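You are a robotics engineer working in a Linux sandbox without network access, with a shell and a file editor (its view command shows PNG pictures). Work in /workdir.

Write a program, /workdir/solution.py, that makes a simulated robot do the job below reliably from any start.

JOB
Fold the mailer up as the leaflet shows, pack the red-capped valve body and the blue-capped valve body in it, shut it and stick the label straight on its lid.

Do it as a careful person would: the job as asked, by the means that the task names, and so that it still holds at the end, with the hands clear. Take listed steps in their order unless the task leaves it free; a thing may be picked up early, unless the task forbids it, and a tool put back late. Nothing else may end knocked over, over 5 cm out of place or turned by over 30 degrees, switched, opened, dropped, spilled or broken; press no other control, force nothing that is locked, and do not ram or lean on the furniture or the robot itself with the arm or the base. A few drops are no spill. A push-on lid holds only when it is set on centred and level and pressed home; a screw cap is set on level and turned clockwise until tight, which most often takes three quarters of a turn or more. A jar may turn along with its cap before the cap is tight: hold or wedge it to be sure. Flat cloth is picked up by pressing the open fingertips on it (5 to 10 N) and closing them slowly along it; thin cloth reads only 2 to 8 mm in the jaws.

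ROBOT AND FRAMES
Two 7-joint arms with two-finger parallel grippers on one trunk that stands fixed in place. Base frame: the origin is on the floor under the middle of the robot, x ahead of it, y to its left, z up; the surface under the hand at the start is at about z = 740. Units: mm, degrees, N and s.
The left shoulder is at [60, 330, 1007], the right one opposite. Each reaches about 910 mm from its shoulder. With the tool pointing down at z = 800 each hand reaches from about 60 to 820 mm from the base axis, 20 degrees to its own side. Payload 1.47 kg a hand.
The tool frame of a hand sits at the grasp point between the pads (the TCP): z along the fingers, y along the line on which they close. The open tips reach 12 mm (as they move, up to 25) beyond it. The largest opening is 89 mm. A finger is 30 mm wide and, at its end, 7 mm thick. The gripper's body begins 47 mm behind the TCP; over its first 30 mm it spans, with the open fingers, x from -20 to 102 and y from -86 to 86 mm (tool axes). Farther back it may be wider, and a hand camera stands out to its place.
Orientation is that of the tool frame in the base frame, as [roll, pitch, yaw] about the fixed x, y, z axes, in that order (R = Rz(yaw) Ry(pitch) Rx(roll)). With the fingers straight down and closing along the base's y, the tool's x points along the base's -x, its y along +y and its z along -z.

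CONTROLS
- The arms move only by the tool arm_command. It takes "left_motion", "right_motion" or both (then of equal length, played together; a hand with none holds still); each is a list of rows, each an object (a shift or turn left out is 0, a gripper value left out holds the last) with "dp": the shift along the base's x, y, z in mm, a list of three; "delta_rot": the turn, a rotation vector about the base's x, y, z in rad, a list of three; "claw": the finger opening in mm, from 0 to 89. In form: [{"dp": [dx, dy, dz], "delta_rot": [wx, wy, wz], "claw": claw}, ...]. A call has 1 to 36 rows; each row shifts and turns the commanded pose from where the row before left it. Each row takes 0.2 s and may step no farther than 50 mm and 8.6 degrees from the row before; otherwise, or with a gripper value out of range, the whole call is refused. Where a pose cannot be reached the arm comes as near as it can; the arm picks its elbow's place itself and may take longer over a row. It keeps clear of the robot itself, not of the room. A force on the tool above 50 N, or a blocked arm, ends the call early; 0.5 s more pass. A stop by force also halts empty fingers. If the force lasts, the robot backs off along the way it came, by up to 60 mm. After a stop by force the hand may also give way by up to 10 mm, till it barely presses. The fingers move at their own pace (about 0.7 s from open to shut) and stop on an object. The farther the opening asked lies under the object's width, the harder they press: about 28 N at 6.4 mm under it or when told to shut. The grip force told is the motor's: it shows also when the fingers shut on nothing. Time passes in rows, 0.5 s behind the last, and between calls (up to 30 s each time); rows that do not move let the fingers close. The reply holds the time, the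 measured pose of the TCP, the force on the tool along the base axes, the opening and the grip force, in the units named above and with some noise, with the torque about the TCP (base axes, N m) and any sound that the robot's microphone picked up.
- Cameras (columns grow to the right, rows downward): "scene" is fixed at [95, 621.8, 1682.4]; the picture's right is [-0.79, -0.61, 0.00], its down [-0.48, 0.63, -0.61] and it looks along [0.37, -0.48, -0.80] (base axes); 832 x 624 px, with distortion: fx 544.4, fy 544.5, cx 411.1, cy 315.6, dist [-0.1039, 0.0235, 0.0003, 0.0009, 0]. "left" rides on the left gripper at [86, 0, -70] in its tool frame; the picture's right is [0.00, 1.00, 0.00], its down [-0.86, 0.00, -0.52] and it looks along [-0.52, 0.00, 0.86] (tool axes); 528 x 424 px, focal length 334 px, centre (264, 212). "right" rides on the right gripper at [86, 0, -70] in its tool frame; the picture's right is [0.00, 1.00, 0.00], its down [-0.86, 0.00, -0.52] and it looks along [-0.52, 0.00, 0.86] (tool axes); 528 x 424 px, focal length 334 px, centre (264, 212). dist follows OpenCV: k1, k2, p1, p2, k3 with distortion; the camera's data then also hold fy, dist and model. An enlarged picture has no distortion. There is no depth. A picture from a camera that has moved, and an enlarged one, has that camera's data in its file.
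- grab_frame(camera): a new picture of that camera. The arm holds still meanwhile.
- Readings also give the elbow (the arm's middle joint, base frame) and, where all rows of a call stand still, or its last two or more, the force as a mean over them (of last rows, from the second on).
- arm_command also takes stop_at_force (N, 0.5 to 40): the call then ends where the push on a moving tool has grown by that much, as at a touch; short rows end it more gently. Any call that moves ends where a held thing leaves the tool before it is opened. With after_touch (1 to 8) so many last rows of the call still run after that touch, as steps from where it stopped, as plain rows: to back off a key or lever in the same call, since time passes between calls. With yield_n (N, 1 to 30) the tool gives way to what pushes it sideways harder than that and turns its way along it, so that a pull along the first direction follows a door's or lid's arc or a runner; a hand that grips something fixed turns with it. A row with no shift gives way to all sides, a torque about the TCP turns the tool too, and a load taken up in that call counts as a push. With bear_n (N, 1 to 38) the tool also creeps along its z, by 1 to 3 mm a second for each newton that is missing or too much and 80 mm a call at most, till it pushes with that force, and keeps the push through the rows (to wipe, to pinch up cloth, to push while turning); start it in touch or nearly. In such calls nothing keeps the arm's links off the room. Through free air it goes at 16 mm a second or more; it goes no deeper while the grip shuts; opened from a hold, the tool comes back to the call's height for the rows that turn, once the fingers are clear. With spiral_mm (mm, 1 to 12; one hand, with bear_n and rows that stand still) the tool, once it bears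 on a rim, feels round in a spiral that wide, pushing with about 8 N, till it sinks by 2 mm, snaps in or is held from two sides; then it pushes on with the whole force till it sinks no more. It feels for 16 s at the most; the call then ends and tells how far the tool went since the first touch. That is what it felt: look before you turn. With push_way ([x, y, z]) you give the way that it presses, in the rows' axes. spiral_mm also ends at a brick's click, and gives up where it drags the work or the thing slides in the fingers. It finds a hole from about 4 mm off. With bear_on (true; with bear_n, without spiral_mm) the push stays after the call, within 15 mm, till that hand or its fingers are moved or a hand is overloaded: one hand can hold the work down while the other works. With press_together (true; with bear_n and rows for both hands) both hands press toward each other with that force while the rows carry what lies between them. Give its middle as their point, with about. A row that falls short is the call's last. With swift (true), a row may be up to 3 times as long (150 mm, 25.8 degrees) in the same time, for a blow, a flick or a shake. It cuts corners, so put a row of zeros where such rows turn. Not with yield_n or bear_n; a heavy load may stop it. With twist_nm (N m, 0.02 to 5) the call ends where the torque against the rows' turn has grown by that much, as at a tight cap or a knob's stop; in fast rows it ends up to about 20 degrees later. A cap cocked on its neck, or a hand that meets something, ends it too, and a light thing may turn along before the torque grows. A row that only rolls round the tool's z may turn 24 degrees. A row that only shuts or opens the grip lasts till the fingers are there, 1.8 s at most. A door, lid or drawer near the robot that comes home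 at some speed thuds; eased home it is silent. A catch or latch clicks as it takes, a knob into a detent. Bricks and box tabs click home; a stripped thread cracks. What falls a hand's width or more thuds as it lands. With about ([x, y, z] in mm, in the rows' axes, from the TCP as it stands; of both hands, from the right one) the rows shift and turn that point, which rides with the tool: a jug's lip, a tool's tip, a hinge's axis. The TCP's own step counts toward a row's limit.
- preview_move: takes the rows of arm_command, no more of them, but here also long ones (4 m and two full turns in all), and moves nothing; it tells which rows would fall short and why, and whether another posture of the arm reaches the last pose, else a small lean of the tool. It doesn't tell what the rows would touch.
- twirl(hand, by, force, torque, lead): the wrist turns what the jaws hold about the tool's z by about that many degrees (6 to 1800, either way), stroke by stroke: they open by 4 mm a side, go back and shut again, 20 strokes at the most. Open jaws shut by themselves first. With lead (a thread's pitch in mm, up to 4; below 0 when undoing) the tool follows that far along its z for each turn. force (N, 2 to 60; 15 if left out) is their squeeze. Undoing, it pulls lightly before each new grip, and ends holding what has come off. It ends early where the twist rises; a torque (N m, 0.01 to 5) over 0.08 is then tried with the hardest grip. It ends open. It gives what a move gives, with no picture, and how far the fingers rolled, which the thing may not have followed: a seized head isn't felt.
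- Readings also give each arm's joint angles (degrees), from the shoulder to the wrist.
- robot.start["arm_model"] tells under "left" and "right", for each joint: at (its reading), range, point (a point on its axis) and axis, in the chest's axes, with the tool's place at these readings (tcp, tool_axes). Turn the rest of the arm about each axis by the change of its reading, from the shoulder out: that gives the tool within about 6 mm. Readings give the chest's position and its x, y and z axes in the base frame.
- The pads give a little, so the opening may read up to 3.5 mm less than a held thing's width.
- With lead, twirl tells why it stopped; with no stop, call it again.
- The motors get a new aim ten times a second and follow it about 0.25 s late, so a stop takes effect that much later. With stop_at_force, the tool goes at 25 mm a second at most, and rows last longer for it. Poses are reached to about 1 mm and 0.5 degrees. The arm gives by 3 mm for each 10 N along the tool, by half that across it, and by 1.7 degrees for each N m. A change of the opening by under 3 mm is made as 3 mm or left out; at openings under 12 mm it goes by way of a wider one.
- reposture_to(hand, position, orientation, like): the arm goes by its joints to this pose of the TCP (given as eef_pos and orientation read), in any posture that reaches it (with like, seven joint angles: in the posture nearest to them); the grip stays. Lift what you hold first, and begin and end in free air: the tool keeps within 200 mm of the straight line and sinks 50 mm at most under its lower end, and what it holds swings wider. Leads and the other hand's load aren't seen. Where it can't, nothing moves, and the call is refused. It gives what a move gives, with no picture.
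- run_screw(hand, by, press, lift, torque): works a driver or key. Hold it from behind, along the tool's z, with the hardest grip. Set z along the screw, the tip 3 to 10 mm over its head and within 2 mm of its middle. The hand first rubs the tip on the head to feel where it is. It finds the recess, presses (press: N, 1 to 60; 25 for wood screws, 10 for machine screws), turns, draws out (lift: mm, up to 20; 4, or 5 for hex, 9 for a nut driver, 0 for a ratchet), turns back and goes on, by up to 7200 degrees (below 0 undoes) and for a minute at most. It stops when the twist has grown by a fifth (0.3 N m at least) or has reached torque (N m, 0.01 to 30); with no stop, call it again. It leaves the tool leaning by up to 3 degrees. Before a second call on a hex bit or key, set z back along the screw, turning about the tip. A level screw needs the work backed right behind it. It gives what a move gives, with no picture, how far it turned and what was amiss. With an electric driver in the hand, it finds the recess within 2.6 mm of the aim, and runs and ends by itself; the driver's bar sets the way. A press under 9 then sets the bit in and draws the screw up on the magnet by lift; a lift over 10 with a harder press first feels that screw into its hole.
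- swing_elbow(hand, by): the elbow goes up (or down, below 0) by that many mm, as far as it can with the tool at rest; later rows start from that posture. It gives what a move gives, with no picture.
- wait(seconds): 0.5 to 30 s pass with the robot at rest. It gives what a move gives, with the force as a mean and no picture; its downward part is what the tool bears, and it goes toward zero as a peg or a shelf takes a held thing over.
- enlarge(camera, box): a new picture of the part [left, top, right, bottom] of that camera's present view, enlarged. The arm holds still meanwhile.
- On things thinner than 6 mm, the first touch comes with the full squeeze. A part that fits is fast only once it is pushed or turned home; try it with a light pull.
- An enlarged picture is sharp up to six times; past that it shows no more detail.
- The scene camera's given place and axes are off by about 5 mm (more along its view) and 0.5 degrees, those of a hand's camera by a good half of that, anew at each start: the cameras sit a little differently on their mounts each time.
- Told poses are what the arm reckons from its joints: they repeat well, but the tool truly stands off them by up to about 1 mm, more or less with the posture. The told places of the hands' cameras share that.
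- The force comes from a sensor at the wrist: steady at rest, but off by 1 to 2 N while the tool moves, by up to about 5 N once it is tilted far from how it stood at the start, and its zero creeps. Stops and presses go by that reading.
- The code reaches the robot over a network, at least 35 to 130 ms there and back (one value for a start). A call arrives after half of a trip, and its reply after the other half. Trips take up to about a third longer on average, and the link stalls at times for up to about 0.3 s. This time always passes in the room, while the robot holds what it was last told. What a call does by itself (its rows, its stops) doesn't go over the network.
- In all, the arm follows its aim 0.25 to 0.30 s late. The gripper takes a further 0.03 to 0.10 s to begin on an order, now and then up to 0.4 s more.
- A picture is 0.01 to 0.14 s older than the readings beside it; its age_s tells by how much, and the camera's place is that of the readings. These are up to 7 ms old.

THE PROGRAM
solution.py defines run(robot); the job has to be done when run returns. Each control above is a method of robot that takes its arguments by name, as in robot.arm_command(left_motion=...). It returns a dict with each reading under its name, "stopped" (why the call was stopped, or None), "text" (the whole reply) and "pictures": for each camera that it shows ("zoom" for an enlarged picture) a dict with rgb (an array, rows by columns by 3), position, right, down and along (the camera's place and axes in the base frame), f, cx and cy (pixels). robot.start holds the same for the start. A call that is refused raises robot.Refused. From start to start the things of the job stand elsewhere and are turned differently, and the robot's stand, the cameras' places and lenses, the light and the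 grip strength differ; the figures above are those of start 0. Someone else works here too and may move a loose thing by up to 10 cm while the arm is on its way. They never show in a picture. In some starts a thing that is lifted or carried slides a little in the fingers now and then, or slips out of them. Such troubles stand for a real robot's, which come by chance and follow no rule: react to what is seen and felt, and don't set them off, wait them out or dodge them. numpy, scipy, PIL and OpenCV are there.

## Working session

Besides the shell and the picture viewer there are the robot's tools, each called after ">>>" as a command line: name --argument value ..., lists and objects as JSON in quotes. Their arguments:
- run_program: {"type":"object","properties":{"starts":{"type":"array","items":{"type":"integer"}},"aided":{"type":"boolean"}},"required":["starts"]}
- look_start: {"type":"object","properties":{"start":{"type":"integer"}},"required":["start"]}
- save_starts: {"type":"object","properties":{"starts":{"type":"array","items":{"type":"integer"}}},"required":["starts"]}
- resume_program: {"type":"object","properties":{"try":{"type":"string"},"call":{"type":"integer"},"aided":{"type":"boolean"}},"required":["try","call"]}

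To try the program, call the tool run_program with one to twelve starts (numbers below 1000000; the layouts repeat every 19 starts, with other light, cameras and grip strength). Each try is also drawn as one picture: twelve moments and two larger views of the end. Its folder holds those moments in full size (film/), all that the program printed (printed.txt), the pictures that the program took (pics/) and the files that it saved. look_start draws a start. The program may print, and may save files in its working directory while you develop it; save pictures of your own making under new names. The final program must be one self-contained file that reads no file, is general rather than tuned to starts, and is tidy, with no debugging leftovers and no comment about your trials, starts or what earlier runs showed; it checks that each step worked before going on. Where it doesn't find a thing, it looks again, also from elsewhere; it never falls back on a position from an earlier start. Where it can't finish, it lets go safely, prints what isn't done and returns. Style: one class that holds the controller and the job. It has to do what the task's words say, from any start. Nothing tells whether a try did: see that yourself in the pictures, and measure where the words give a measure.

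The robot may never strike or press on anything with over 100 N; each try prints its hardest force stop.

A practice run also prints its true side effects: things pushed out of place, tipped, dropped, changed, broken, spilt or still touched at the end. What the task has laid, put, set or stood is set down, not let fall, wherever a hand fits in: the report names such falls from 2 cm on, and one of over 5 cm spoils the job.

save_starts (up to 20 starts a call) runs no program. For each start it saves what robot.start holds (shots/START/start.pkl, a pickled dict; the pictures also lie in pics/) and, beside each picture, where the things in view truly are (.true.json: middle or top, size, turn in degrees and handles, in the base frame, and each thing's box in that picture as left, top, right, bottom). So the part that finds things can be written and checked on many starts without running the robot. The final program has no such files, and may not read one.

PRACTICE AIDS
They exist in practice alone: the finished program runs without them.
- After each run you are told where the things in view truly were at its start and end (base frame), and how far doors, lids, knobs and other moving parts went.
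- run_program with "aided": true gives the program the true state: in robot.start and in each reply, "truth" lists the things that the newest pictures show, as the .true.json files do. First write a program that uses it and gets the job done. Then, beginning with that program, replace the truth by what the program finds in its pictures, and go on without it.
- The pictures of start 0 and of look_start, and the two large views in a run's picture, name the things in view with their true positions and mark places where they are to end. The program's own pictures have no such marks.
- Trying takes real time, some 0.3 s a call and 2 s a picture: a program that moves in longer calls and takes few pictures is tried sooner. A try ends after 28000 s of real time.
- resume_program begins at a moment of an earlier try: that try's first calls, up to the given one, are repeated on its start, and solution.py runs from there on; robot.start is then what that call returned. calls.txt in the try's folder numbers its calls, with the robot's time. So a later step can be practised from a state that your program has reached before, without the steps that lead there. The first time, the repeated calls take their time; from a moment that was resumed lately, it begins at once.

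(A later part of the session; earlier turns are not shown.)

View /tmp/m.png

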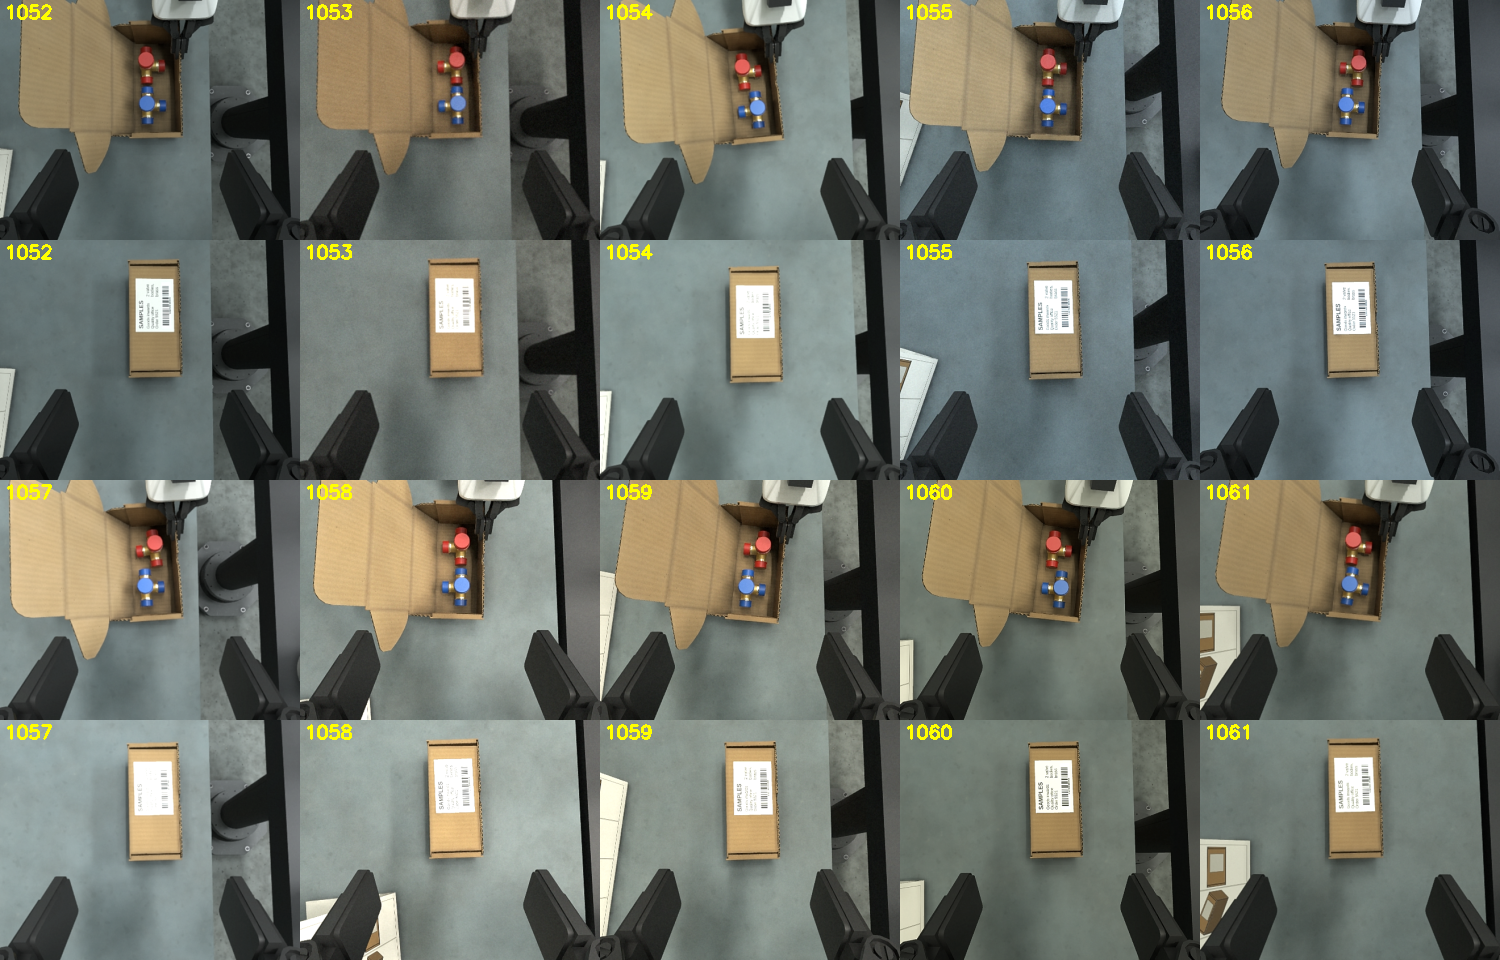

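>>> run_program --starts '[1062,1063,1064,1065,1066,1067,1068,1069,1070]'

```text
start 1062: the program ran to its end; ended at 704 s after 387 calls; force stops 0; side effects: none; picture: runs/117_start1062/film.png
truly, at the start (base frame, mm): mailer middle [456.0, -32.0, 741.0], turned -99.0 degrees; red-capped valve body middle [529.0, 365.0, 767.0], turned -135.0 degrees; mailer inside top [460.0, -33.0, 743.0], turned -99.0 degrees; blue-capped valve body middle [360.0, 231.0, 767.0], turned -44.0 degrees; label middle [357.0, -398.0, 815.0], turned -69.0 degrees; mailer left wall top middle [484.0, 153.0, 741.0], turned to 0.0 degrees (shut 90.0, open 0.0); mailer left inner wall middle [490.0, 192.0, 741.0], turned to 0.0 degrees (shut 90.0, open 0.0); mailer left front ear middle [393.0, 104.0, 741.0], turned to -0.0 degrees (shut 90.0, open 0.0); mailer left outer wall middle [478.0, 112.0, 741.0], turned to -0.0 degrees (shut 90.0, open 0.0); mailer right outer wall middle [434.0, -176.0, 741.0], turned to -0.0 degrees (shut 90.0, open 0.0); mailer right wall top middle [428.0, -217.0, 741.0], turned to 0.0 degrees (shut 90.0, open 0.0); mailer right inner wall middle [422.0, -256.0, 741.0], turned to 0.0 degrees (shut 90.0, open 0.0); mailer right front ear middle [356.0, -144.0, 741.0], turned to -0.0 degrees (shut 90.0, open 0.0); mailer right back ear middle [519.0, -168.0, 741.0], turned to 0.0 degrees (shut 90.0, open 0.0); label feeder middle [402.0, -381.0, 777.0], turned -69.0 degrees; mailer left back ear middle [556.0, 80.0, 741.0], turned to 0.0 degrees (shut 90.0, open 0.0)
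truly, at the end (base frame, mm): mailer middle [458.0, 58.0, 741.0], turned -89.0 degrees; label middle [456.0, 36.0, 816.0], turned -89.0 degrees; mailer left wall top middle [456.0, 163.0, 817.0], turned to 83.5 degrees (shut 90.0, open 0.0); label feeder middle [402.0, -381.0, 777.0], turned -69.0 degrees; mailer left lid wing middle [459.0, 155.0, 788.0], turned to 89.2 degrees (shut 90.0, open 0.0); mailer left outer wall middle [456.0, 166.0, 779.0], turned to 89.7 degrees (shut 90.0, open 0.0); mailer left inner wall middle [456.0, 159.0, 781.0], turned to 96.0 degrees (shut 90.0, open 0.0); mailer lid middle [458.0, 58.0, 815.0], turned to 91.5 degrees (shut 90.0, open 0.0); mailer right wall top middle [459.0, -47.0, 817.0], turned to 82.9 degrees (shut 90.0, open 0.0); mailer tuck flap middle [414.0, 57.0, 778.0], turned to 88.2 degrees (shut 90.0, open 0.0); mailer front wall middle [411.0, 57.0, 779.0], turned to 89.3 degrees (shut 90.0, open 0.0); mailer back wall middle [503.0, 59.0, 779.0], turned to 91.0 degrees (shut 90.0, open 0.0); mailer right outer wall middle [460.0, -51.0, 779.0], turned to 89.7 degrees (shut 90.0, open 0.0); mailer right lid wing middle [463.0, -40.0, 788.0], turned to 89.2 degrees (shut 90.0, open 0.0); mailer right inner wall middle [459.0, -44.0, 781.0], turned to 96.5 degrees (shut 90.0, open 0.0); leaflet middle [774.0, 287.0, 873.0], turned -77.0 degrees
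truly, parts that move: mailer left wall top turns from 90 (shut) to 0 (open) degrees: 0 at the start, 0 to 99.6 on the way, 83.5 at the end; mailer left inner wall turns from 90 (shut) to 0 (open) degrees: 0 at the start, 0 to 108.7 on the way, 96 at the end; mailer left front ear turns from 90 (shut) to 0 (open) degrees: -0 at the start, -0 to 148.7 on the way, 89.4 at the end; mailer left outer wall turns from 90 (shut) to 0 (open) degrees: -0 at the start, -0.2 to 90.3 on the way, 89.7 at the end; mailer right outer wall turns from 90 (shut) to 0 (open) degrees: -0 at the start, -0.5 to 90.3 on the way, 89.7 at the end; mailer right wall top turns from 90 (shut) to 0 (open) degrees: 0 at the start, 0 to 99.5 on the way, 82.9 at the end; mailer right inner wall turns from 90 (shut) to 0 (open) degrees: 0 at the start, 0 to 109.8 on the way, 96.5 at the end; mailer right front ear turns from 90 (shut) to 0 (open) degrees: -0 at the start, -0 to 148.5 on the way, 89.4 at the end
The mailer is folded, packed, shut and labelled.

start 1063: the program ran to its end; ended at 656 s after 362 calls; force stops 0; side effects: none; picture: runs/117_start1063/film.png
truly, at the start (base frame, mm): mailer middle [368.0, -31.0, 741.0], turned -89.0 degrees; red-capped valve body middle [390.0, 453.0, 767.0], turned -5.0 degrees; mailer inside top [372.0, -31.0, 743.0], turned -89.0 degrees; blue-capped valve body middle [645.0, 328.0, 767.0], turned -21.0 degrees; label middle [651.0, -379.0, 815.0], turned -72.0 degrees; mailer right outer wall middle [371.0, -177.0, 741.0], turned to -0.0 degrees (shut 90.0, open 0.0); mailer back wall middle [452.0, -28.0, 741.0], turned to -0.0 degrees (shut 90.0, open 0.0); mailer left inner wall middle [362.0, 196.0, 741.0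], turned to 0.0 degrees (shut 90.0, open 0.0); mailer right back ear middle [453.0, -154.0, 741.0], turned to 0.0 degrees (shut 90.0, open 0.0); mailer front wall middle [284.0, -33.0, 741.0], turned to -0.0 degrees (shut 90.0, open 0.0); mailer right front ear middle [289.0, -158.0, 741.0], turned to -0.0 degrees (shut 90.0, open 0.0); mailer left wall top middle [363.0, 156.0, 741.0], turned to 0.0 degrees (shut 90.0, open 0.0); mailer right wall top middle [373.0, -217.0, 741.0], turned to 0.0 degrees (shut 90.0, open 0.0); mailer left outer wall middle [364.0, 115.0, 741.0], turned to -0.0 degrees (shut 90.0, open 0.0); mailer lid middle [534.0, -26.0, 741.0], turned to -0.0 degrees (shut 90.0, open 0.0); mailer right lid wing middle [536.0, -150.0, 741.0], turned to 0.0 degrees (shut 90.0, open 0.0)
truly, at the end (base frame, mm): label middle [457.0, -48.0, 816.0], turned -88.0 degrees; mailer right wall top middle [460.0, -132.0, 817.0], turned to 82.3 degrees (shut 90.0, open 0.0); mailer right lid wing middle [463.0, -124.0, 788.0], turned to 90.0 degrees (shut 90.0, open 0.0); mailer right outer wall middle [460.0, -135.0, 779.0], turned to 89.7 degrees (shut 90.0, open 0.0); mailer left wall top middle [455.0, 78.0, 817.0], turned to 83.2 degrees (shut 90.0, open 0.0); mailer right inner wall middle [459.0, -128.0, 781.0], turned to 97.1 degrees (shut 90.0, open 0.0); mailer left outer wall middle [455.0, 82.0, 779.0], turned to 89.7 degrees (shut 90.0, open 0.0); mailer left lid wing middle [459.0, 71.0, 788.0], turned to 89.2 degrees (shut 90.0, open 0.0); mailer left inner wall middle [455.0, 75.0, 781.0], turned to 96.2 degrees (shut 90.0, open 0.0); mailer lid middle [458.0, -27.0, 815.0], turned to 91.5 degrees (shut 90.0, open 0.0); mailer front wall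 middle [411.0, -28.0, 779.0], turned to 89.3 degrees (shut 90.0, open 0.0); mailer tuck flap middle [414.0, -28.0, 778.0], turned to 88.2 degrees (shut 90.0, open 0.0); mailer back wall middle [503.0, -26.0, 779.0], turned to 91.0 degrees (shut 90.0, open 0.0); label feeder middle [696.0, -364.0, 777.0], turned -72.0 degrees
truly, parts that move: mailer right outer wall turns from 90 (shut) to 0 (open) degrees: -0 at the start, -0.1 to 90.3 on the way, 89.7 at the end; mailer back wall turns from 90 (shut) to 0 (open) degrees: -0 at the start, -0 to 126.1 on the way, 91 at the end; mailer left inner wall turns from 90 (shut) to 0 (open) degrees: 0 at the start, 0 to 109.6 on the way, 96.2 at the end; mailer right back ear turns from 90 (shut) to 0 (open) degrees: 0 at the start, 0 to 137.2 on the way, 89.4 at the end; mailer front wall turns from 90 (shut) to 0 (open) degrees: -0 at the start, -0 to 103.1 on the way, 89.3 at the end; mailer right front ear turns from 90 (shut) to 0 (open) degrees: -0 at the start, -0 to 146.3 on the way, 89.4 at the end; mailer left wall top turns from 90 (shut) to 0 (open) degrees: 0 at the start, 0 to 100.2 on the way, 83.2 at the end; mailer right wall top turns from 90 (shut) to 0 (open) degrees: 0 at the start, 0 to 99.7 on the way, 82.3 at the end
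The mailer is folded, packed, shut and labelled.

start 1064: the program ran to its end; ended at 683 s after 377 calls; force stops 0; side effects: none; picture: runs/117_start1064/film.png
truly, at the start (base frame, mm): mailer middle [433.0, -18.0, 741.0], turned -91.0 degrees; red-capped valve body middle [501.0, 235.0, 767.0], turned 120.0 degrees; mailer inside top [437.0, -18.0, 743.0], turned -91.0 degrees; blue-capped valve body middle [385.0, 436.0, 767.0], turned 178.0 degrees; label middle [450.0, -371.0, 815.0], turned -93.0 degrees; mailer left inner wall middle [438.0, 209.0, 741.0], turned to -0.0 degrees (shut 90.0, open 0.0); mailer left wall top middle [437.0, 169.0, 741.0], turned to -0.0 degrees (shut 90.0, open 0.0); mailer right outer wall middle [429.0, -164.0, 741.0], turned to -0.0 degrees (shut 90.0, open 0.0); mailer right back ear middle [512.0, -145.0, 741.0], turned to 0.0 degrees (shut 90.0, open 0.0); mailer right wall top middle [428.0, -204.0, 741.0], turned to 0.0 degrees (shut 90.0, open 0.0); mailer left outer wall middle [436.0, 128.0, 741.0], turned to -0.0 degrees (shut 90.0, open 0.0); mailer right front ear middle [347.0, -141.0, 741.0], turned to -0.0 degrees (shut 90.0, open 0.0); mailer right inner wall middle [427.0, -244.0, 741.0], turned to 0.0 degrees (shut 90.0, open 0.0); mailer back wall middle [517.0, -20.0, 741.0], turned to -0.0 degrees (shut 90.0, open 0.0); mailer left back ear middle [518.0, 106.0, 741.0], turned to 0.0 degrees (shut 90.0, open 0.0); mailer front wall middle [349.0, -16.0, 741.0], turned to -0.0 degrees (shut 90.0, open 0.0)
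truly, at the end (base frame, mm): mailer middle [458.0, 58.0, 741.0], turned -89.0 degrees; label middle [459.0, 35.0, 817.0], turned -88.0 degrees; mailer left wall top middle [456.0, 163.0, 817.0], turned to 83.2 degrees (shut 90.0, open 0.0); mailer left lid wing middle [459.0, 155.0, 788.0], turned to 89.3 degrees (shut 90.0, open 0.0); label feeder middle [498.0, -374.0, 777.0], turned -93.0 degrees; mailer left outer wall middle [456.0, 166.0, 779.0], turned to 89.7 degrees (shut 90.0, open 0.0); mailer left inner wall middle [456.0, 159.0, 781.0], turned to 96.2 degrees (shut 90.0, open 0.0); mailer lid middle [459.0, 58.0, 815.0], turned to 91.5 degrees (shut 90.0, open 0.0); mailer right wall top middle [461.0, -47.0, 817.0], turned to 82.9 degrees (shut 90.0, open 0.0); mailer tuck flap middle [414.0, 57.0, 778.0], turned to 88.2 degrees (shut 90.0, open 0.0); mailer front wall middle [411.0, 57.0, 779.0], turned to 89.3 degrees (shut 90.0, open 0.0); mailer back wall middle [504.0, 59.0, 779.0], turned to 91.0 degrees (shut 90.0, open 0.0); mailer right front ear middle [434.0, -48.0, 778.0], turned to 89.4 degrees (shut 90.0, open 0.0); mailer right outer wall middle [461.0, -51.0, 779.0], turned to 89.7 degrees (shut 90.0, open 0.0); mailer right inner wall middle [461.0, -43.0, 781.0], turned to 96.5 degrees (shut 90.0, open 0.0); leaflet middle [762.0, 386.0, 873.0], turned -94.0 degrees
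truly, parts that move: mailer left inner wall turns from 90 (shut) to 0 (open) degrees: -0 at the start, -0 to 110.3 on the way, 96.2 at the end; mailer left wall top turns from 90 (shut) to 0 (open) degrees: -0 at the start, -0 to 99.5 on the way, 83.2 at the end; mailer right outer wall turns from 90 (shut) to 0 (open) degrees: -0 at the start, -0.1 to 90.3 on the way, 89.7 at the end; mailer right back ear turns from 90 (shut) to 0 (open) degrees: 0 at the start, 0 to 132 on the way, 89.4 at the end; mailer right wall top turns from 90 (shut) to 0 (open) degrees: 0 at the start, 0 to 99.4 on the way, 82.9 at the end; mailer left outer wall turns from 90 (shut) to 0 (open) degrees: -0 at the start, -0.1 to 90.3 on the way, 89.7 at the end; mailer right front ear turns from 90 (shut) to 0 (open) degrees: -0 at the start, -0 to 149.2 on the way, 89.4 at the end; mailer right inner wall turns from 90 (shut) to 0 (open) degrees: 0 at the start, 0 to 109.4 on the way, 96.5 at the end
The mailer is folded, packed, shut and labelled.

start 1065: the program ran to its end; ended at 702 s after 375 calls; force stops 0; side effects: none; picture: runs/117_start1065/film.png
truly, at the start (base frame, mm): mailer middle [512.0, -7.0, 741.0], turned -84.0 degrees; red-capped valve body middle [693.0, 255.0, 767.0], turned 63.0 degrees; mailer inside top [516.0, -7.0, 743.0], turned -84.0 degrees; blue-capped valve body middle [667.0, 352.0, 767.0], turned 175.0 degrees; label middle [636.0, -392.0, 815.0], turned -66.0 degrees; mailer right front ear middle [442.0, -140.0, 741.0], turned to -0.0 degrees (shut 90.0, open 0.0); mailer left inner wall middle [489.0, 218.0, 741.0], turned to 0.0 degrees (shut 90.0, open 0.0); mailer left wall top middle [493.0, 179.0, 741.0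], turned to 0.0 degrees (shut 90.0, open 0.0); mailer left front ear middle [417.0, 109.0, 741.0], turned to -0.0 degrees (shut 90.0, open 0.0); mailer right outer wall middle [526.0, -152.0, 741.0], turned to -0.0 degrees (shut 90.0, open 0.0); mailer left outer wall middle [497.0, 138.0, 741.0], turned to -0.0 degrees (shut 90.0, open 0.0); mailer right wall top middle [530.0, -193.0, 741.0], turned to 0.0 degrees (shut 90.0, open 0.0); mailer right inner wall middle [534.0, -233.0, 741.0], turned to 0.0 degrees (shut 90.0, open 0.0); mailer front wall middle [428.0, -15.0, 741.0], turned to -0.0 degrees (shut 90.0, open 0.0); mailer right back ear middle [606.0, -124.0, 741.0], turned to 0.0 degrees (shut 90.0, open 0.0); mailer left back ear middle [581.0, 126.0, 741.0], turned to 0.0 degrees (shut 90.0, open 0.0)
truly, at the end (base frame, mm): mailer middle [492.0, 82.0, 741.0], turned -89.0 degrees; label middle [489.0, 61.0, 816.0], turned -89.0 degrees; mailer left wall top middle [489.0, 187.0, 817.0], turned to 82.9 degrees (shut 90.0, open 0.0); mailer left lid wing middle [492.0, 179.0, 788.0], turned to 90.2 degrees (shut 90.0, open 0.0); mailer left outer wall middle [489.0, 190.0, 779.0], turned to 89.7 degrees (shut 90.0, open 0.0); mailer left inner wall middle [489.0, 183.0, 781.0], turned to 96.6 degrees (shut 90.0, open 0.0); mailer lid middle [492.0, 82.0, 815.0], turned to 91.5 degrees (shut 90.0, open 0.0); mailer front wall middle [445.0, 81.0, 779.0], turned to 89.3 degrees (shut 90.0, open 0.0); mailer tuck flap middle [448.0, 81.0, 778.0], turned to 88.2 degrees (shut 90.0, open 0.0); mailer back wall middle [537.0, 83.0, 779.0], turned to 91.0 degrees (shut 90.0, open 0.0); mailer right wall top middle [494.0, -23.0, 817.0], turned to 82.2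 degrees (shut 90.0, open 0.0); label feeder middle [679.0, -372.0, 777.0], turned -66.0 degrees; mailer right outer wall middle [494.0, -27.0, 779.0], turned to 89.7 degrees (shut 90.0, open 0.0); mailer right lid wing middle [497.0, -15.0, 788.0], turned to 90.2 degrees (shut 90.0, open 0.0); mailer right inner wall middle [494.0, -20.0, 781.0], turned to 97.2 degrees (shut 90.0, open 0.0)
truly, parts that move: mailer right front ear turns from 90 (shut) to 0 (open) degrees: -0 at the start, -0 to 146.9 on the way, 89.4 at the end; mailer left inner wall turns from 90 (shut) to 0 (open) degrees: 0 at the start, 0 to 110 on the way, 96.6 at the end; mailer left wall top turns from 90 (shut) to 0 (open) degrees: 0 at the start, 0 to 100.4 on the way, 82.9 at the end; mailer left front ear turns from 90 (shut) to 0 (open) degrees: -0 at the start, -0 to 150.2 on the way, 89.4 at the end; mailer right outer wall turns from 90 (shut) to 0 (open) degrees: -0 at the start, -0 to 90.3 on the way, 89.7 at the end; mailer left outer wall turns from 90 (shut) to 0 (open) degrees: -0 at the start, -0 to 90.3 on the way, 89.7 at the end; mailer right wall top turns from 90 (shut) to 0 (open) degrees: 0 at the start, 0 to 99.5 on the way, 82.2 at the end; mailer right inner wall turns from 90 (shut) to 0 (open) degrees: 0 at the start, 0 to 109.8 on the way, 97.2 at the end
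The mailer is folded, packed, shut and labelled.

start 1066: the program ran to its end; ended at 705 s after 390 calls; force stops 0; side effects: none; picture: runs/117_start1066/film.png
truly, at the start (base frame, mm): mailer middle [375.0, -112.0, 741.0], turned -126.0 degrees; red-capped valve body middle [325.0, 251.0, 767.0], turned -172.0 degrees; mailer inside top [379.0, -114.0, 743.0], turned -126.0 degrees; blue-capped valve body middle [426.0, 250.0, 767.0], turned -104.0 degrees; label middle [440.0, -473.0, 815.0], turned -66.0 degrees; mailer left inner wall middle [508.0, 72.0, 741.0], turned to 0.0 degrees (shut 90.0, open 0.0); mailer left wall top middle [485.0, 40.0, 741.0], turned to 0.0 degrees (shut 90.0, open 0.0); mailer left outer wall middle [461.0, 7.0, 741.0], turned to -0.0 degrees (shut 90.0, open 0.0); mailer left front ear middle [382.0, 38.0, 741.0], turned to -0.0 degrees (shut 90.0, open 0.0); mailer right back ear middle [369.0, -261.0, 741.0], turned to 0.0 degrees (shut 90.0, open 0.0); mailer right lid wing middle [436.0, -309.0, 741.0], turned to 0.0 degrees (shut 90.0, open 0.0); mailer left back ear middle [516.0, -58.0, 741.0], turned to 0.0 degrees (shut 90.0, open 0.0); leaflet middle [689.0, 307.0, 873.0], turned -84.0 degrees; mailer right outer wall middle [290.0, -230.0, 741.0], turned to -0.0 degrees (shut 90.0, open 0.0); mailer back wall middle [444.0, -161.0, 741.0], turned to -0.0 degrees (shut 90.0, open 0.0); mailer right wall top middle [266.0, -263.0, 741.0], turned to 0.0 degrees (shut 90.0, open 0.0)
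truly, at the end (base frame, mm): label middle [459.0, -35.0, 816.0], turned -87.0 degrees; mailer right wall top middle [462.0, -118.0, 817.0], turned to 83.1 degrees (shut 90.0, open 0.0); mailer left wall top middle [455.0, 93.0, 817.0], turned to 83.4 degrees (shut 90.0, open 0.0); leaflet middle [689.0, 307.0, 873.0], turned -84.0 degrees; label feeder middle [484.0, -454.0, 777.0], turned -66.0 degrees; mailer right lid wing middle [465.0, -109.0, 788.0], turned to 89.4 degrees (shut 90.0, open 0.0); mailer right outer wall middle [462.0, -121.0, 779.0], turned to 89.7 degrees (shut 90.0, open 0.0); mailer right inner wall middle [462.0, -114.0, 781.0], turned to 96.3 degrees (shut 90.0, open 0.0); mailer left outer wall middle [454.0, 96.0, 779.0], turned to 89.7 degrees (shut 90.0, open 0.0); mailer left lid wing middle [458.0, 85.0, 788.0], turned to 89.2 degrees (shut 90.0, open 0.0); mailer left inner wall middle [455.0, 89.0, 781.0], turned to 96.0 degrees (shut 90.0, open 0.0); mailer lid middle [458.0, -12.0, 815.0], turned to 91.5 degrees (shut 90.0, open 0.0); mailer front wall middle [411.0, -14.0, 779.0], turned to 89.3 degrees (shut 90.0, open 0.0); mailer tuck flap middle [414.0, -14.0, 778.0], turned to 88.2 degrees (shut 90.0, open 0.0); mailer back wall middle [504.0, -11.0, 779.0], turned to 91.0 degrees (shut 90.0, open 0.0)
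truly, parts that move: mailer left inner wall turns from 90 (shut) to 0 (open) degrees: 0 at the start, 0 to 110.1 on the way, 96 at the end; mailer left wall top turns from 90 (shut) to 0 (open) degrees: 0 at the start, 0 to 100.5 on the way, 83.4 at the end; mailer left outer wall turns from 90 (shut) to 0 (open) degrees: -0 at the start, -0 to 90.3 on the way, 89.7 at the end; mailer left front ear turns from 90 (shut) to 0 (open) degrees: -0 at the start, -0 to 149.3 on the way, 89.4 at the end; mailer right back ear turns from 90 (shut) to 0 (open) degrees: 0 at the start, 0 to 127.9 on the way, 89.4 at the end; mailer right lid wing turns from 90 (shut) to 0 (open) degrees: 0 at the start, 0 to 154.6 on the way, 89.4 at the end; mailer left back ear turns from 90 (shut) to 0 (open) degrees: 0 at the start, 0 to 134.1 on the way, 89.4 at the end; mailer right outer wall turns from 90 (shut) to 0 (open) degrees: -0 at the start, -0.2 to 90.3 on the way, 89.7 at the end
The mailer is folded, packed, shut and labelled.

start 1067: the program ran to its end; ended at 678 s after 376 calls; force stops 0; side effects: none; picture: runs/117_start1067/film.png
truly, at the start (base frame, mm): mailer middle [357.0, 75.0, 741.0], turned -110.0 degrees; red-capped valve body middle [298.0, 304.0, 767.0], turned -41.0 degrees; mailer inside top [361.0, 73.0, 743.0], turned -110.0 degrees; blue-capped valve body middle [402.0, 527.0, 767.0], turned -66.0 degrees; label middle [441.0, -243.0, 815.0], turned -108.0 degrees; mailer back wall middle [437.0, 46.0, 741.0], turned to -0.0 degrees (shut 90.0, open 0.0); mailer lid middle [514.0, 18.0, 741.0], turned to -0.0 degrees (shut 90.0, open 0.0); mailer right back ear middle [392.0, -71.0, 741.0], turned to 0.0 degrees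 (shut 90.0, open 0.0); mailer right lid wing middle [469.0, -98.0, 741.0], turned to 0.0 degrees (shut 90.0, open 0.0); mailer tuck flap middle [588.0, -10.0, 741.0], turned to -0.0 degrees (shut 90.0, open 0.0); mailer left back ear middle [478.0, 164.0, 741.0], turned to 0.0 degrees (shut 90.0, open 0.0); mailer left lid wing middle [555.0, 135.0, 741.0], turned to 0.0 degrees (shut 90.0, open 0.0); mailer right outer wall middle [307.0, -62.0, 741.0], turned to -0.0 degrees (shut 90.0, open 0.0); mailer left outer wall middle [408.0, 212.0, 741.0], turned to -0.0 degrees (shut 90.0, open 0.0); mailer front wall middle [279.0, 104.0, 741.0], turned to -0.0 degrees (shut 90.0, open 0.0); mailer right wall top middle [293.0, -101.0, 741.0], turned to 0.0 degrees (shut 90.0, open 0.0)
truly, at the end (base frame, mm): label middle [460.0, 91.0, 816.0], turned -88.0 degrees; mailer left wall top middle [456.0, 224.0, 817.0], turned to 83.5 degrees (shut 90.0, open 0.0); mailer left lid wing middle [459.0, 217.0, 788.0], turned to 89.4 degrees (shut 90.0, open 0.0); mailer left outer wall middle [456.0, 228.0, 779.0], turned to 89.7 degrees (shut 90.0, open 0.0); mailer left inner wall middle [456.0, 221.0, 781.0], turned to 96.0 degrees (shut 90.0, open 0.0); label feeder middle [487.0, -257.0, 777.0], turned -108.0 degrees; mailer lid middle [460.0, 119.0, 815.0], turned to 91.5 degrees (shut 90.0, open 0.0); mailer tuck flap middle [416.0, 118.0, 778.0], turned to 88.2 degrees (shut 90.0, open 0.0); mailer front wall middle [413.0, 118.0, 779.0], turned to 89.3 degrees (shut 90.0, open 0.0); mailer back wall middle [505.0, 121.0, 779.0], turned to 91.0 degrees (shut 90.0, open 0.0); leaflet middle [695.0, 448.0, 873.0], turned -94.0 degrees; mailer right wall top middle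 [463.0, 14.0, 817.0], turned to 85.0 degrees (shut 90.0, open 0.0); mailer right lid wing middle [466.0, 22.0, 788.0], turned to 89.2 degrees (shut 90.0, open 0.0); mailer right inner wall middle [463.0, 18.0, 781.0], turned to 94.5 degrees (shut 90.0, open 0.0); mailer right outer wall middle [463.0, 11.0, 779.0], turned to 89.7 degrees (shut 90.0, open 0.0)
truly, parts that move: mailer back wall turns from 90 (shut) to 0 (open) degrees: -0 at the start, -0 to 125.6 on the way, 91 at the end; mailer lid turns from 90 (shut) to 0 (open) degrees: -0 at the start, -1.5 to 91.5 on the way, 91.5 at the end; mailer right back ear turns from 90 (shut) to 0 (open) degrees: 0 at the start, 0 to 131.5 on the way, 89.4 at the end; mailer right lid wing turns from 90 (shut) to 0 (open) degrees: 0 at the start, 0 to 153 on the way, 89.2 at the end; mailer tuck flap turns from 90 (shut) to 0 (open) degrees: -0 at the start, -0 to 120.5 on the way, 88.2 at the end; mailer left back ear turns from 90 (shut) to 0 (open) degrees: 0 at the start, 0 to 134.5 on the way, 89.4 at the end; mailer left lid wing turns from 90 (shut) to 0 (open) degrees: 0 at the start, 0 to 154.1 on the way, 89.4 at the end; mailer right outer wall turns from 90 (shut) to 0 (open) degrees: -0 at the start, -0.3 to 90.3 on the way, 89.7 at the end
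The mailer is folded, packed, shut and labelled.

start 1068: the program ran to its end; ended at 669 s after 379 calls; force stops 0; side effects: none; picture: runs/117_start1068/film.png
truly, at the start (base frame, mm): mailer middle [360.0, -17.0, 741.0], turned -103.0 degrees; red-capped valve body middle [320.0, 342.0, 767.0], turned 66.0 degrees; mailer inside top [364.0, -17.0, 743.0], turned -103.0 degrees; blue-capped valve body middle [525.0, 424.0, 767.0], turned 106.0 degrees; label middle [468.0, -426.0, 815.0], turned -55.0 degrees; mailer left inner wall middle [409.0, 205.0, 741.0], turned to 0.0 degrees (shut 90.0, open 0.0); mailer left wall top middle [401.0, 166.0, 741.0], turned to 0.0 degrees (shut 90.0, open 0.0); mailer left outer wall middle [392.0, 126.0, 741.0], turned to -0.0 degrees (shut 90.0, open 0.0); mailer left back ear middle [468.0, 88.0, 741.0], turned to 0.0 degrees (shut 90.0, open 0.0); mailer left lid wing middle [548.0, 69.0, 741.0], turned to 0.0 degrees (shut 90.0, open 0.0); mailer left front ear middle [307.0, 124.0, 741.0], turned to -0.0 degrees (shut 90.0, open 0.0); mailer right back ear middle [413.0, -157.0, 741.0], turned to 0.0 degrees (shut 90.0, open 0.0); mailer back wall middle [442.0, -35.0, 741.0], turned to -0.0 degrees (shut 90.0, open 0.0); mailer right lid wing middle [494.0, -173.0, 741.0], turned to 0.0 degrees (shut 90.0, open 0.0); mailer lid middle [523.0, -53.0, 741.0], turned to -0.0 degrees (shut 90.0, open 0.0); mailer right outer wall middle [328.0, -159.0, 741.0], turned to -0.0 degrees (shut 90.0, open 0.0)
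truly, at the end (base frame, mm): label middle [462.0, 22.0, 816.0], turned -88.0 degrees; mailer left wall top middle [460.0, 151.0, 817.0], turned to 83.4 degrees (shut 90.0, open 0.0); mailer left lid wing middle [463.0, 143.0, 788.0], turned to 89.4 degrees (shut 90.0, open 0.0); mailer left outer wall middle [460.0, 155.0, 779.0], turned to 89.7 degrees (shut 90.0, open 0.0); label feeder middle [507.0, -398.0, 777.0], turned -55.0 degrees; mailer left inner wall middle [460.0, 147.0, 781.0], turned to 96.1 degrees (shut 90.0, open 0.0); mailer right wall top middle [464.0, -59.0, 817.0], turned to 87.1 degrees (shut 90.0, open 0.0); mailer lid middle [462.0, 46.0, 815.0], turned to 91.5 degrees (shut 90.0, open 0.0); mailer right outer wall middle [464.0, -62.0, 779.0], turned to 89.6 degrees (shut 90.0, open 0.0); mailer right lid wing middle [467.0, -51.0, 788.0], turned to 90.1 degrees (shut 90.0, open 0.0); mailer right inner wall middle [463.0, -55.0, 780.0], turned to 92.3 degrees (shut 90.0, open 0.0); mailer tuck flap middle [418.0, 45.0, 778.0], turned to 88.2 degrees (shut 90.0, open 0.0); mailer front wall middle [415.0, 45.0, 779.0], turned to 89.3 degrees (shut 90.0, open 0.0); mailer back wall middle [508.0, 47.0, 779.0], turned to 91.0 degrees (shut 90.0, open 0.0); leaflet middle [806.0, 297.0, 873.0], turned -83.0 degrees
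truly, parts that move: mailer left inner wall turns from 90 (shut) to 0 (open) degrees: 0 at the start, 0 to 109.5 on the way, 96.1 at the end; mailer left wall top turns from 90 (shut) to 0 (open) degrees: 0 at the start, 0 to 100.5 on the way, 83.4 at the end; mailer left outer wall turns from 90 (shut) to 0 (open) degrees: -0 at the start, -0.3 to 90.3 on the way, 89.7 at the end; mailer left back ear turns from 90 (shut) to 0 (open) degrees: 0 at the start, 0 to 131.9 on the way, 89.4 at the end; mailer left lid wing turns from 90 (shut) to 0 (open) degrees: 0 at the start, 0 to 158.9 on the way, 89.4 at the end; mailer left front ear turns from 90 (shut) to 0 (open) degrees: -0 at the start, -0 to 147.9 on the way, 89.4 at the end; mailer right back ear turns from 90 (shut) to 0 (open) degrees: 0 at the start, 0 to 129.9 on the way, 89.4 at the end; mailer back wall turns from 90 (shut) to 0 (open) degrees: -0 at the start, -0 to 125.8 on the way, 91 at the end
The mailer is folded, packed, shut and labelled.

start 1069: the program ran to its end; ended at 722 s after 405 calls; force stops 0; side effects: none; picture: runs/117_start1069/film.png
truly, at the start (base frame, mm): mailer middle [356.0, 68.0, 741.0], turned -89.0 degrees; red-capped valve body middle [571.0, 237.0, 767.0], turned -21.0 degrees; mailer inside top [360.0, 68.0, 743.0], turned -89.0 degrees; blue-capped valve body middle [387.0, 412.0, 767.0], turned 19.0 degrees; label middle [602.0, -321.0, 815.0], turned -58.0 degrees; mailer right back ear middle [440.0, -56.0, 741.0], turned to 0.0 degrees (shut 90.0, open 0.0); mailer right lid wing middle [523.0, -53.0, 741.0], turned to 0.0 degrees (shut 90.0, open 0.0); mailer right outer wall middle [358.0, -78.0, 741.0], turned to -0.0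 degrees (shut 90.0, open 0.0); mailer right wall top middle [359.0, -119.0, 741.0], turned to 0.0 degrees (shut 90.0, open 0.0); mailer left lid wing middle [518.0, 195.0, 741.0], turned to 0.0 degrees (shut 90.0, open 0.0); mailer right inner wall middle [360.0, -159.0, 741.0], turned to 0.0 degrees (shut 90.0, open 0.0); mailer left back ear middle [436.0, 195.0, 741.0], turned to 0.0 degrees (shut 90.0, open 0.0); mailer left inner wall middle [352.0, 295.0, 741.0], turned to 0.0 degrees (shut 90.0, open 0.0); mailer left wall top middle [353.0, 255.0, 741.0], turned to 0.0 degrees (shut 90.0, open 0.0); mailer back wall middle [440.0, 69.0, 741.0], turned to -0.0 degrees (shut 90.0, open 0.0); mailer lid middle [522.0, 71.0, 741.0], turned to -0.0 degrees (shut 90.0, open 0.0)
truly, at the end (base frame, mm): label middle [459.0, 96.0, 816.0], turned -88.0 degrees; mailer left wall top middle [457.0, 222.0, 817.0], turned to 82.7 degrees (shut 90.0, open 0.0); mailer left lid wing middle [461.0, 215.0, 788.0], turned to 89.2 degrees (shut 90.0, open 0.0); mailer left outer wall middle [457.0, 226.0, 779.0], turned to 89.7 degrees (shut 90.0, open 0.0); mailer left inner wall middle [457.0, 219.0, 781.0], turned to 96.7 degrees (shut 90.0, open 0.0); mailer lid middle [460.0, 117.0, 815.0], turned to 91.5 degrees (shut 90.0, open 0.0); mailer tuck flap middle [416.0, 116.0, 778.0], turned to 88.2 degrees (shut 90.0, open 0.0); mailer front wall middle [413.0, 116.0, 779.0], turned to 89.3 degrees (shut 90.0, open 0.0); mailer back wall middle [506.0, 118.0, 779.0], turned to 91.0 degrees (shut 90.0, open 0.0); label feeder middle [643.0, -296.0, 777.0], turned -58.0 degrees; mailer right wall top middle [462.0, 12.0, 817.0], turned to 82.5 degrees (shut 90.0, open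 0.0); mailer right lid wing middle [465.0, 20.0, 788.0], turned to 89.2 degrees (shut 90.0, open 0.0); mailer right inner wall middle [462.0, 16.0, 781.0], turned to 96.9 degrees (shut 90.0, open 0.0); leaflet middle [780.0, 311.0, 873.0], turned -96.0 degrees; mailer right outer wall middle [462.0, 9.0, 779.0], turned to 89.7 degrees (shut 90.0, open 0.0)
truly, parts that move: mailer right back ear turns from 90 (shut) to 0 (open) degrees: 0 at the start, 0 to 133.6 on the way, 89.4 at the end; mailer right lid wing turns from 90 (shut) to 0 (open) degrees: 0 at the start, 0 to 153.5 on the way, 89.2 at the end; mailer right outer wall turns from 90 (shut) to 0 (open) degrees: -0 at the start, -0 to 90.3 on the way, 89.7 at the end; mailer right wall top turns from 90 (shut) to 0 (open) degrees: 0 at the start, 0 to 99.5 on the way, 82.5 at the end; mailer left lid wing turns from 90 (shut) to 0 (open) degrees: 0 at the start, 0 to 153.1 on the way, 89.2 at the end; mailer right inner wall turns from 90 (shut) to 0 (open) degrees: 0 at the start, 0 to 110.5 on the way, 96.9 at the end; mailer left back ear turns from 90 (shut) to 0 (open) degrees: 0 at the start, 0 to 132.8 on the way, 89.4 at the end; mailer left inner wall turns from 90 (shut) to 0 (open) degrees: 0 at the start, 0 to 109.6 on the way, 96.7 at the end
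The mailer is folded, packed, shut and labelled.

start 1070: the program ran to its end; ended at 696 s after 375 calls; force stops 0; side effects: none; picture: runs/117_start1070/film.png
truly, at the start (base frame, mm): mailer middle [494.0, -72.0, 741.0], turned -98.0 degrees; red-capped valve body middle [647.0, 319.0, 767.0], turned -168.0 degrees; mailer inside top [498.0, -73.0, 743.0], turned -98.0 degrees; blue-capped valve body middle [430.0, 261.0, 767.0], turned -84.0 degrees; label middle [610.0, -397.0, 815.0], turned -52.0 degrees; mailer right front ear middle [396.0, -185.0, 741.0], turned to -0.0 degrees (shut 90.0, open 0.0); mailer right outer wall middle [475.0, -217.0, 741.0], turned to -0.0 degrees (shut 90.0, open 0.0); mailer front wall middle [411.0, -61.0, 741.0], turned to -0.0 degrees (shut 90.0, open 0.0); mailer right wall top middle [469.0, -257.0, 741.0], turned to 0.0 degrees (shut 90.0, open 0.0); mailer right back ear middle [559.0, -208.0, 741.0], turned to 0.0 degrees (shut 90.0, open 0.0); mailer left front ear middle [429.0, 63.0, 741.0], turned to -0.0 degrees (shut 90.0, open 0.0); mailer left wall top middle [519.0, 113.0, 741.0], turned to 0.0 degrees (shut 90.0, open 0.0); mailer left inner wall middle [525.0, 152.0, 741.0], turned to 0.0 degrees (shut 90.0, open 0.0); mailer back wall middle [578.0, -84.0, 741.0], turned to -0.0 degrees (shut 90.0, open 0.0); mailer left outer wall middle [514.0, 72.0, 741.0], turned to -0.0 degrees (shut 90.0, open 0.0); mailer right inner wall middle [464.0, -297.0, 741.0], turned to 0.0 degrees (shut 90.0, open 0.0)
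truly, at the end (base frame, mm): label middle [458.0, 59.0, 816.0], turned -88.0 degrees; mailer left wall top middle [455.0, 187.0, 817.0], turned to 83.9 degrees (shut 90.0, open 0.0); mailer left lid wing middle [459.0, 180.0, 788.0], turned to 89.4 degrees (shut 90.0, open 0.0); mailer left outer wall middle [455.0, 191.0, 779.0], turned to 89.7 degrees (shut 90.0, open 0.0); mailer left inner wall middle [455.0, 184.0, 781.0], turned to 95.5 degrees (shut 90.0, open 0.0); mailer lid middle [459.0, 82.0, 815.0], turned to 91.5 degrees (shut 90.0, open 0.0); mailer tuck flap middle [415.0, 81.0, 778.0], turned to 88.2 degrees (shut 90.0, open 0.0); mailer front wall middle [412.0, 81.0, 779.0], turned to 89.3 degrees (shut 90.0, open 0.0); mailer back wall middle [504.0, 84.0, 779.0], turned to 91.0 degrees (shut 90.0, open 0.0); mailer right wall top middle [462.0, -23.0, 817.0], turned to 83.0 degrees (shut 90.0, open 0.0); label feeder middle [647.0, -367.0, 777.0], turned -52.0 degrees; mailer right outer wall middle [462.0, -26.0, 779.0], turned to 89.7 degrees (shut 90.0, open 0.0); mailer right inner wall middle [462.0, -19.0, 781.0], turned to 96.4 degrees (shut 90.0, open 0.0)
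truly, parts that move: mailer right front ear turns from 90 (shut) to 0 (open) degrees: -0 at the start, -0 to 148.7 on the way, 89.4 at the end; mailer right outer wall turns from 90 (shut) to 0 (open) degrees: -0 at the start, -2.6 to 90.3 on the way, 89.7 at the end; mailer front wall turns from 90 (shut) to 0 (open) degrees: -0 at the start, -0 to 102.5 on the way, 89.3 at the end; mailer right wall top turns from 90 (shut) to 0 (open) degrees: 0 at the start, 0 to 99.6 on the way, 83 at the end; mailer right back ear turns from 90 (shut) to 0 (open) degrees: 0 at the start, 0 to 134.5 on the way, 89.4 at the end; mailer left front ear turns from 90 (shut) to 0 (open) degrees: -0 at the start, -0 to 148.5 on the way, 89.4 at the end; mailer left wall top turns from 90 (shut) to 0 (open) degrees: 0 at the start, 0 to 100.8 on the way, 83.9 at the end; mailer left inner wall turns from 90 (shut) to 0 (open) degrees: 0 at the start, 0 to 109.6 on the way, 95.5 at the end
The mailer is folded, packed, shut and labelled.
```

```bash
cd /workdir && cmp solution.py runs/117_start1070/solution.py && echo same && python3 - <<'E'
import glob, numpy as np, cv2
from PIL import Image
rows=[]
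for d in sorted(glob.glob('runs/117_start*')):
    ps=sorted(glob.glob(d+'/pics/*_left.png')+glob.glob(d+'/pics/*_right.png'))
    best=None
    for p in ps[len(ps)//2:]:
        a=np.asarray(Image.open(p).convert('RGB')).astype(int)
        r=(a[...,0]>1.9*a[...,1])&(a[...,0]>70)&(a[...,0]>1.9*a[...,2])
        b=(a[...,2]>1.7*a[...,0])&(a[...,2]>70)
        if r.sum()>150:
            y,x=np.median(np.argwhere(r),0)
            yy,xx=np.nonzero(b); n=((yy-y)**2+(xx-x)**2<150**2).sum()
            if n>150: best=p
    last=[p for p in ps if 'left' in p][-1]
    t=[]
    for p in (best,last):
        im=np.asarray(Image.open(p).convert('RGB'))[:280,180:380] if p else np.zeros((280,200,3),'u1')
        im=cv2.resize(im,(150,210),interpolation=cv2.INTER_AREA)
        cv2.putText(im,d[-4:],(4,204),0,.5,(255,255,0),1); t.append(im)
    rows.append(np.vstack(t))
Image.fromarray(np.hstack(rows)).save('/tmp/m.png')
E
cat runs/116_start*/printed.txt runs/117_start*/printed.txt | sort | uniq -c
```

```text
same
     19 The mailer is folded, packed, shut and labelled.
```

View /tmp/m.png

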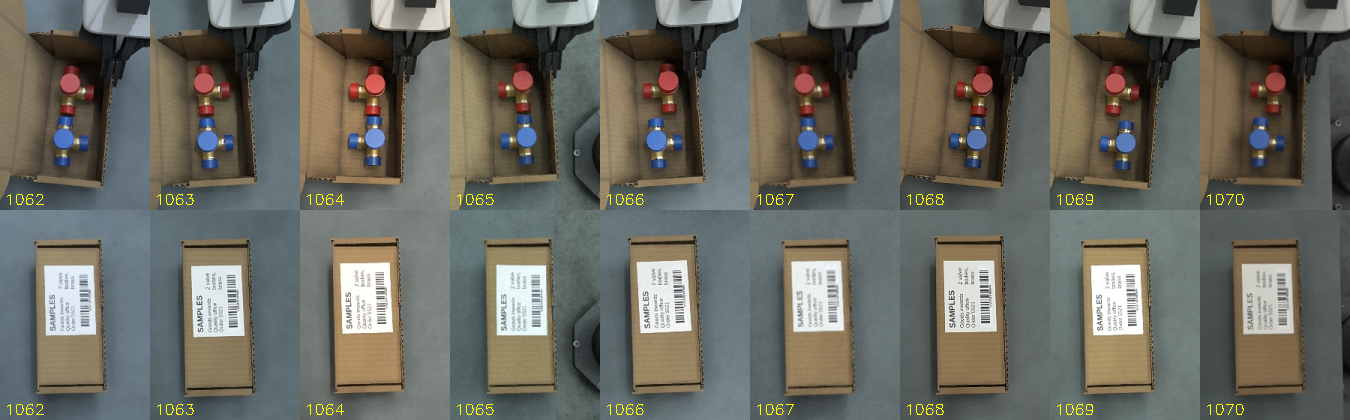

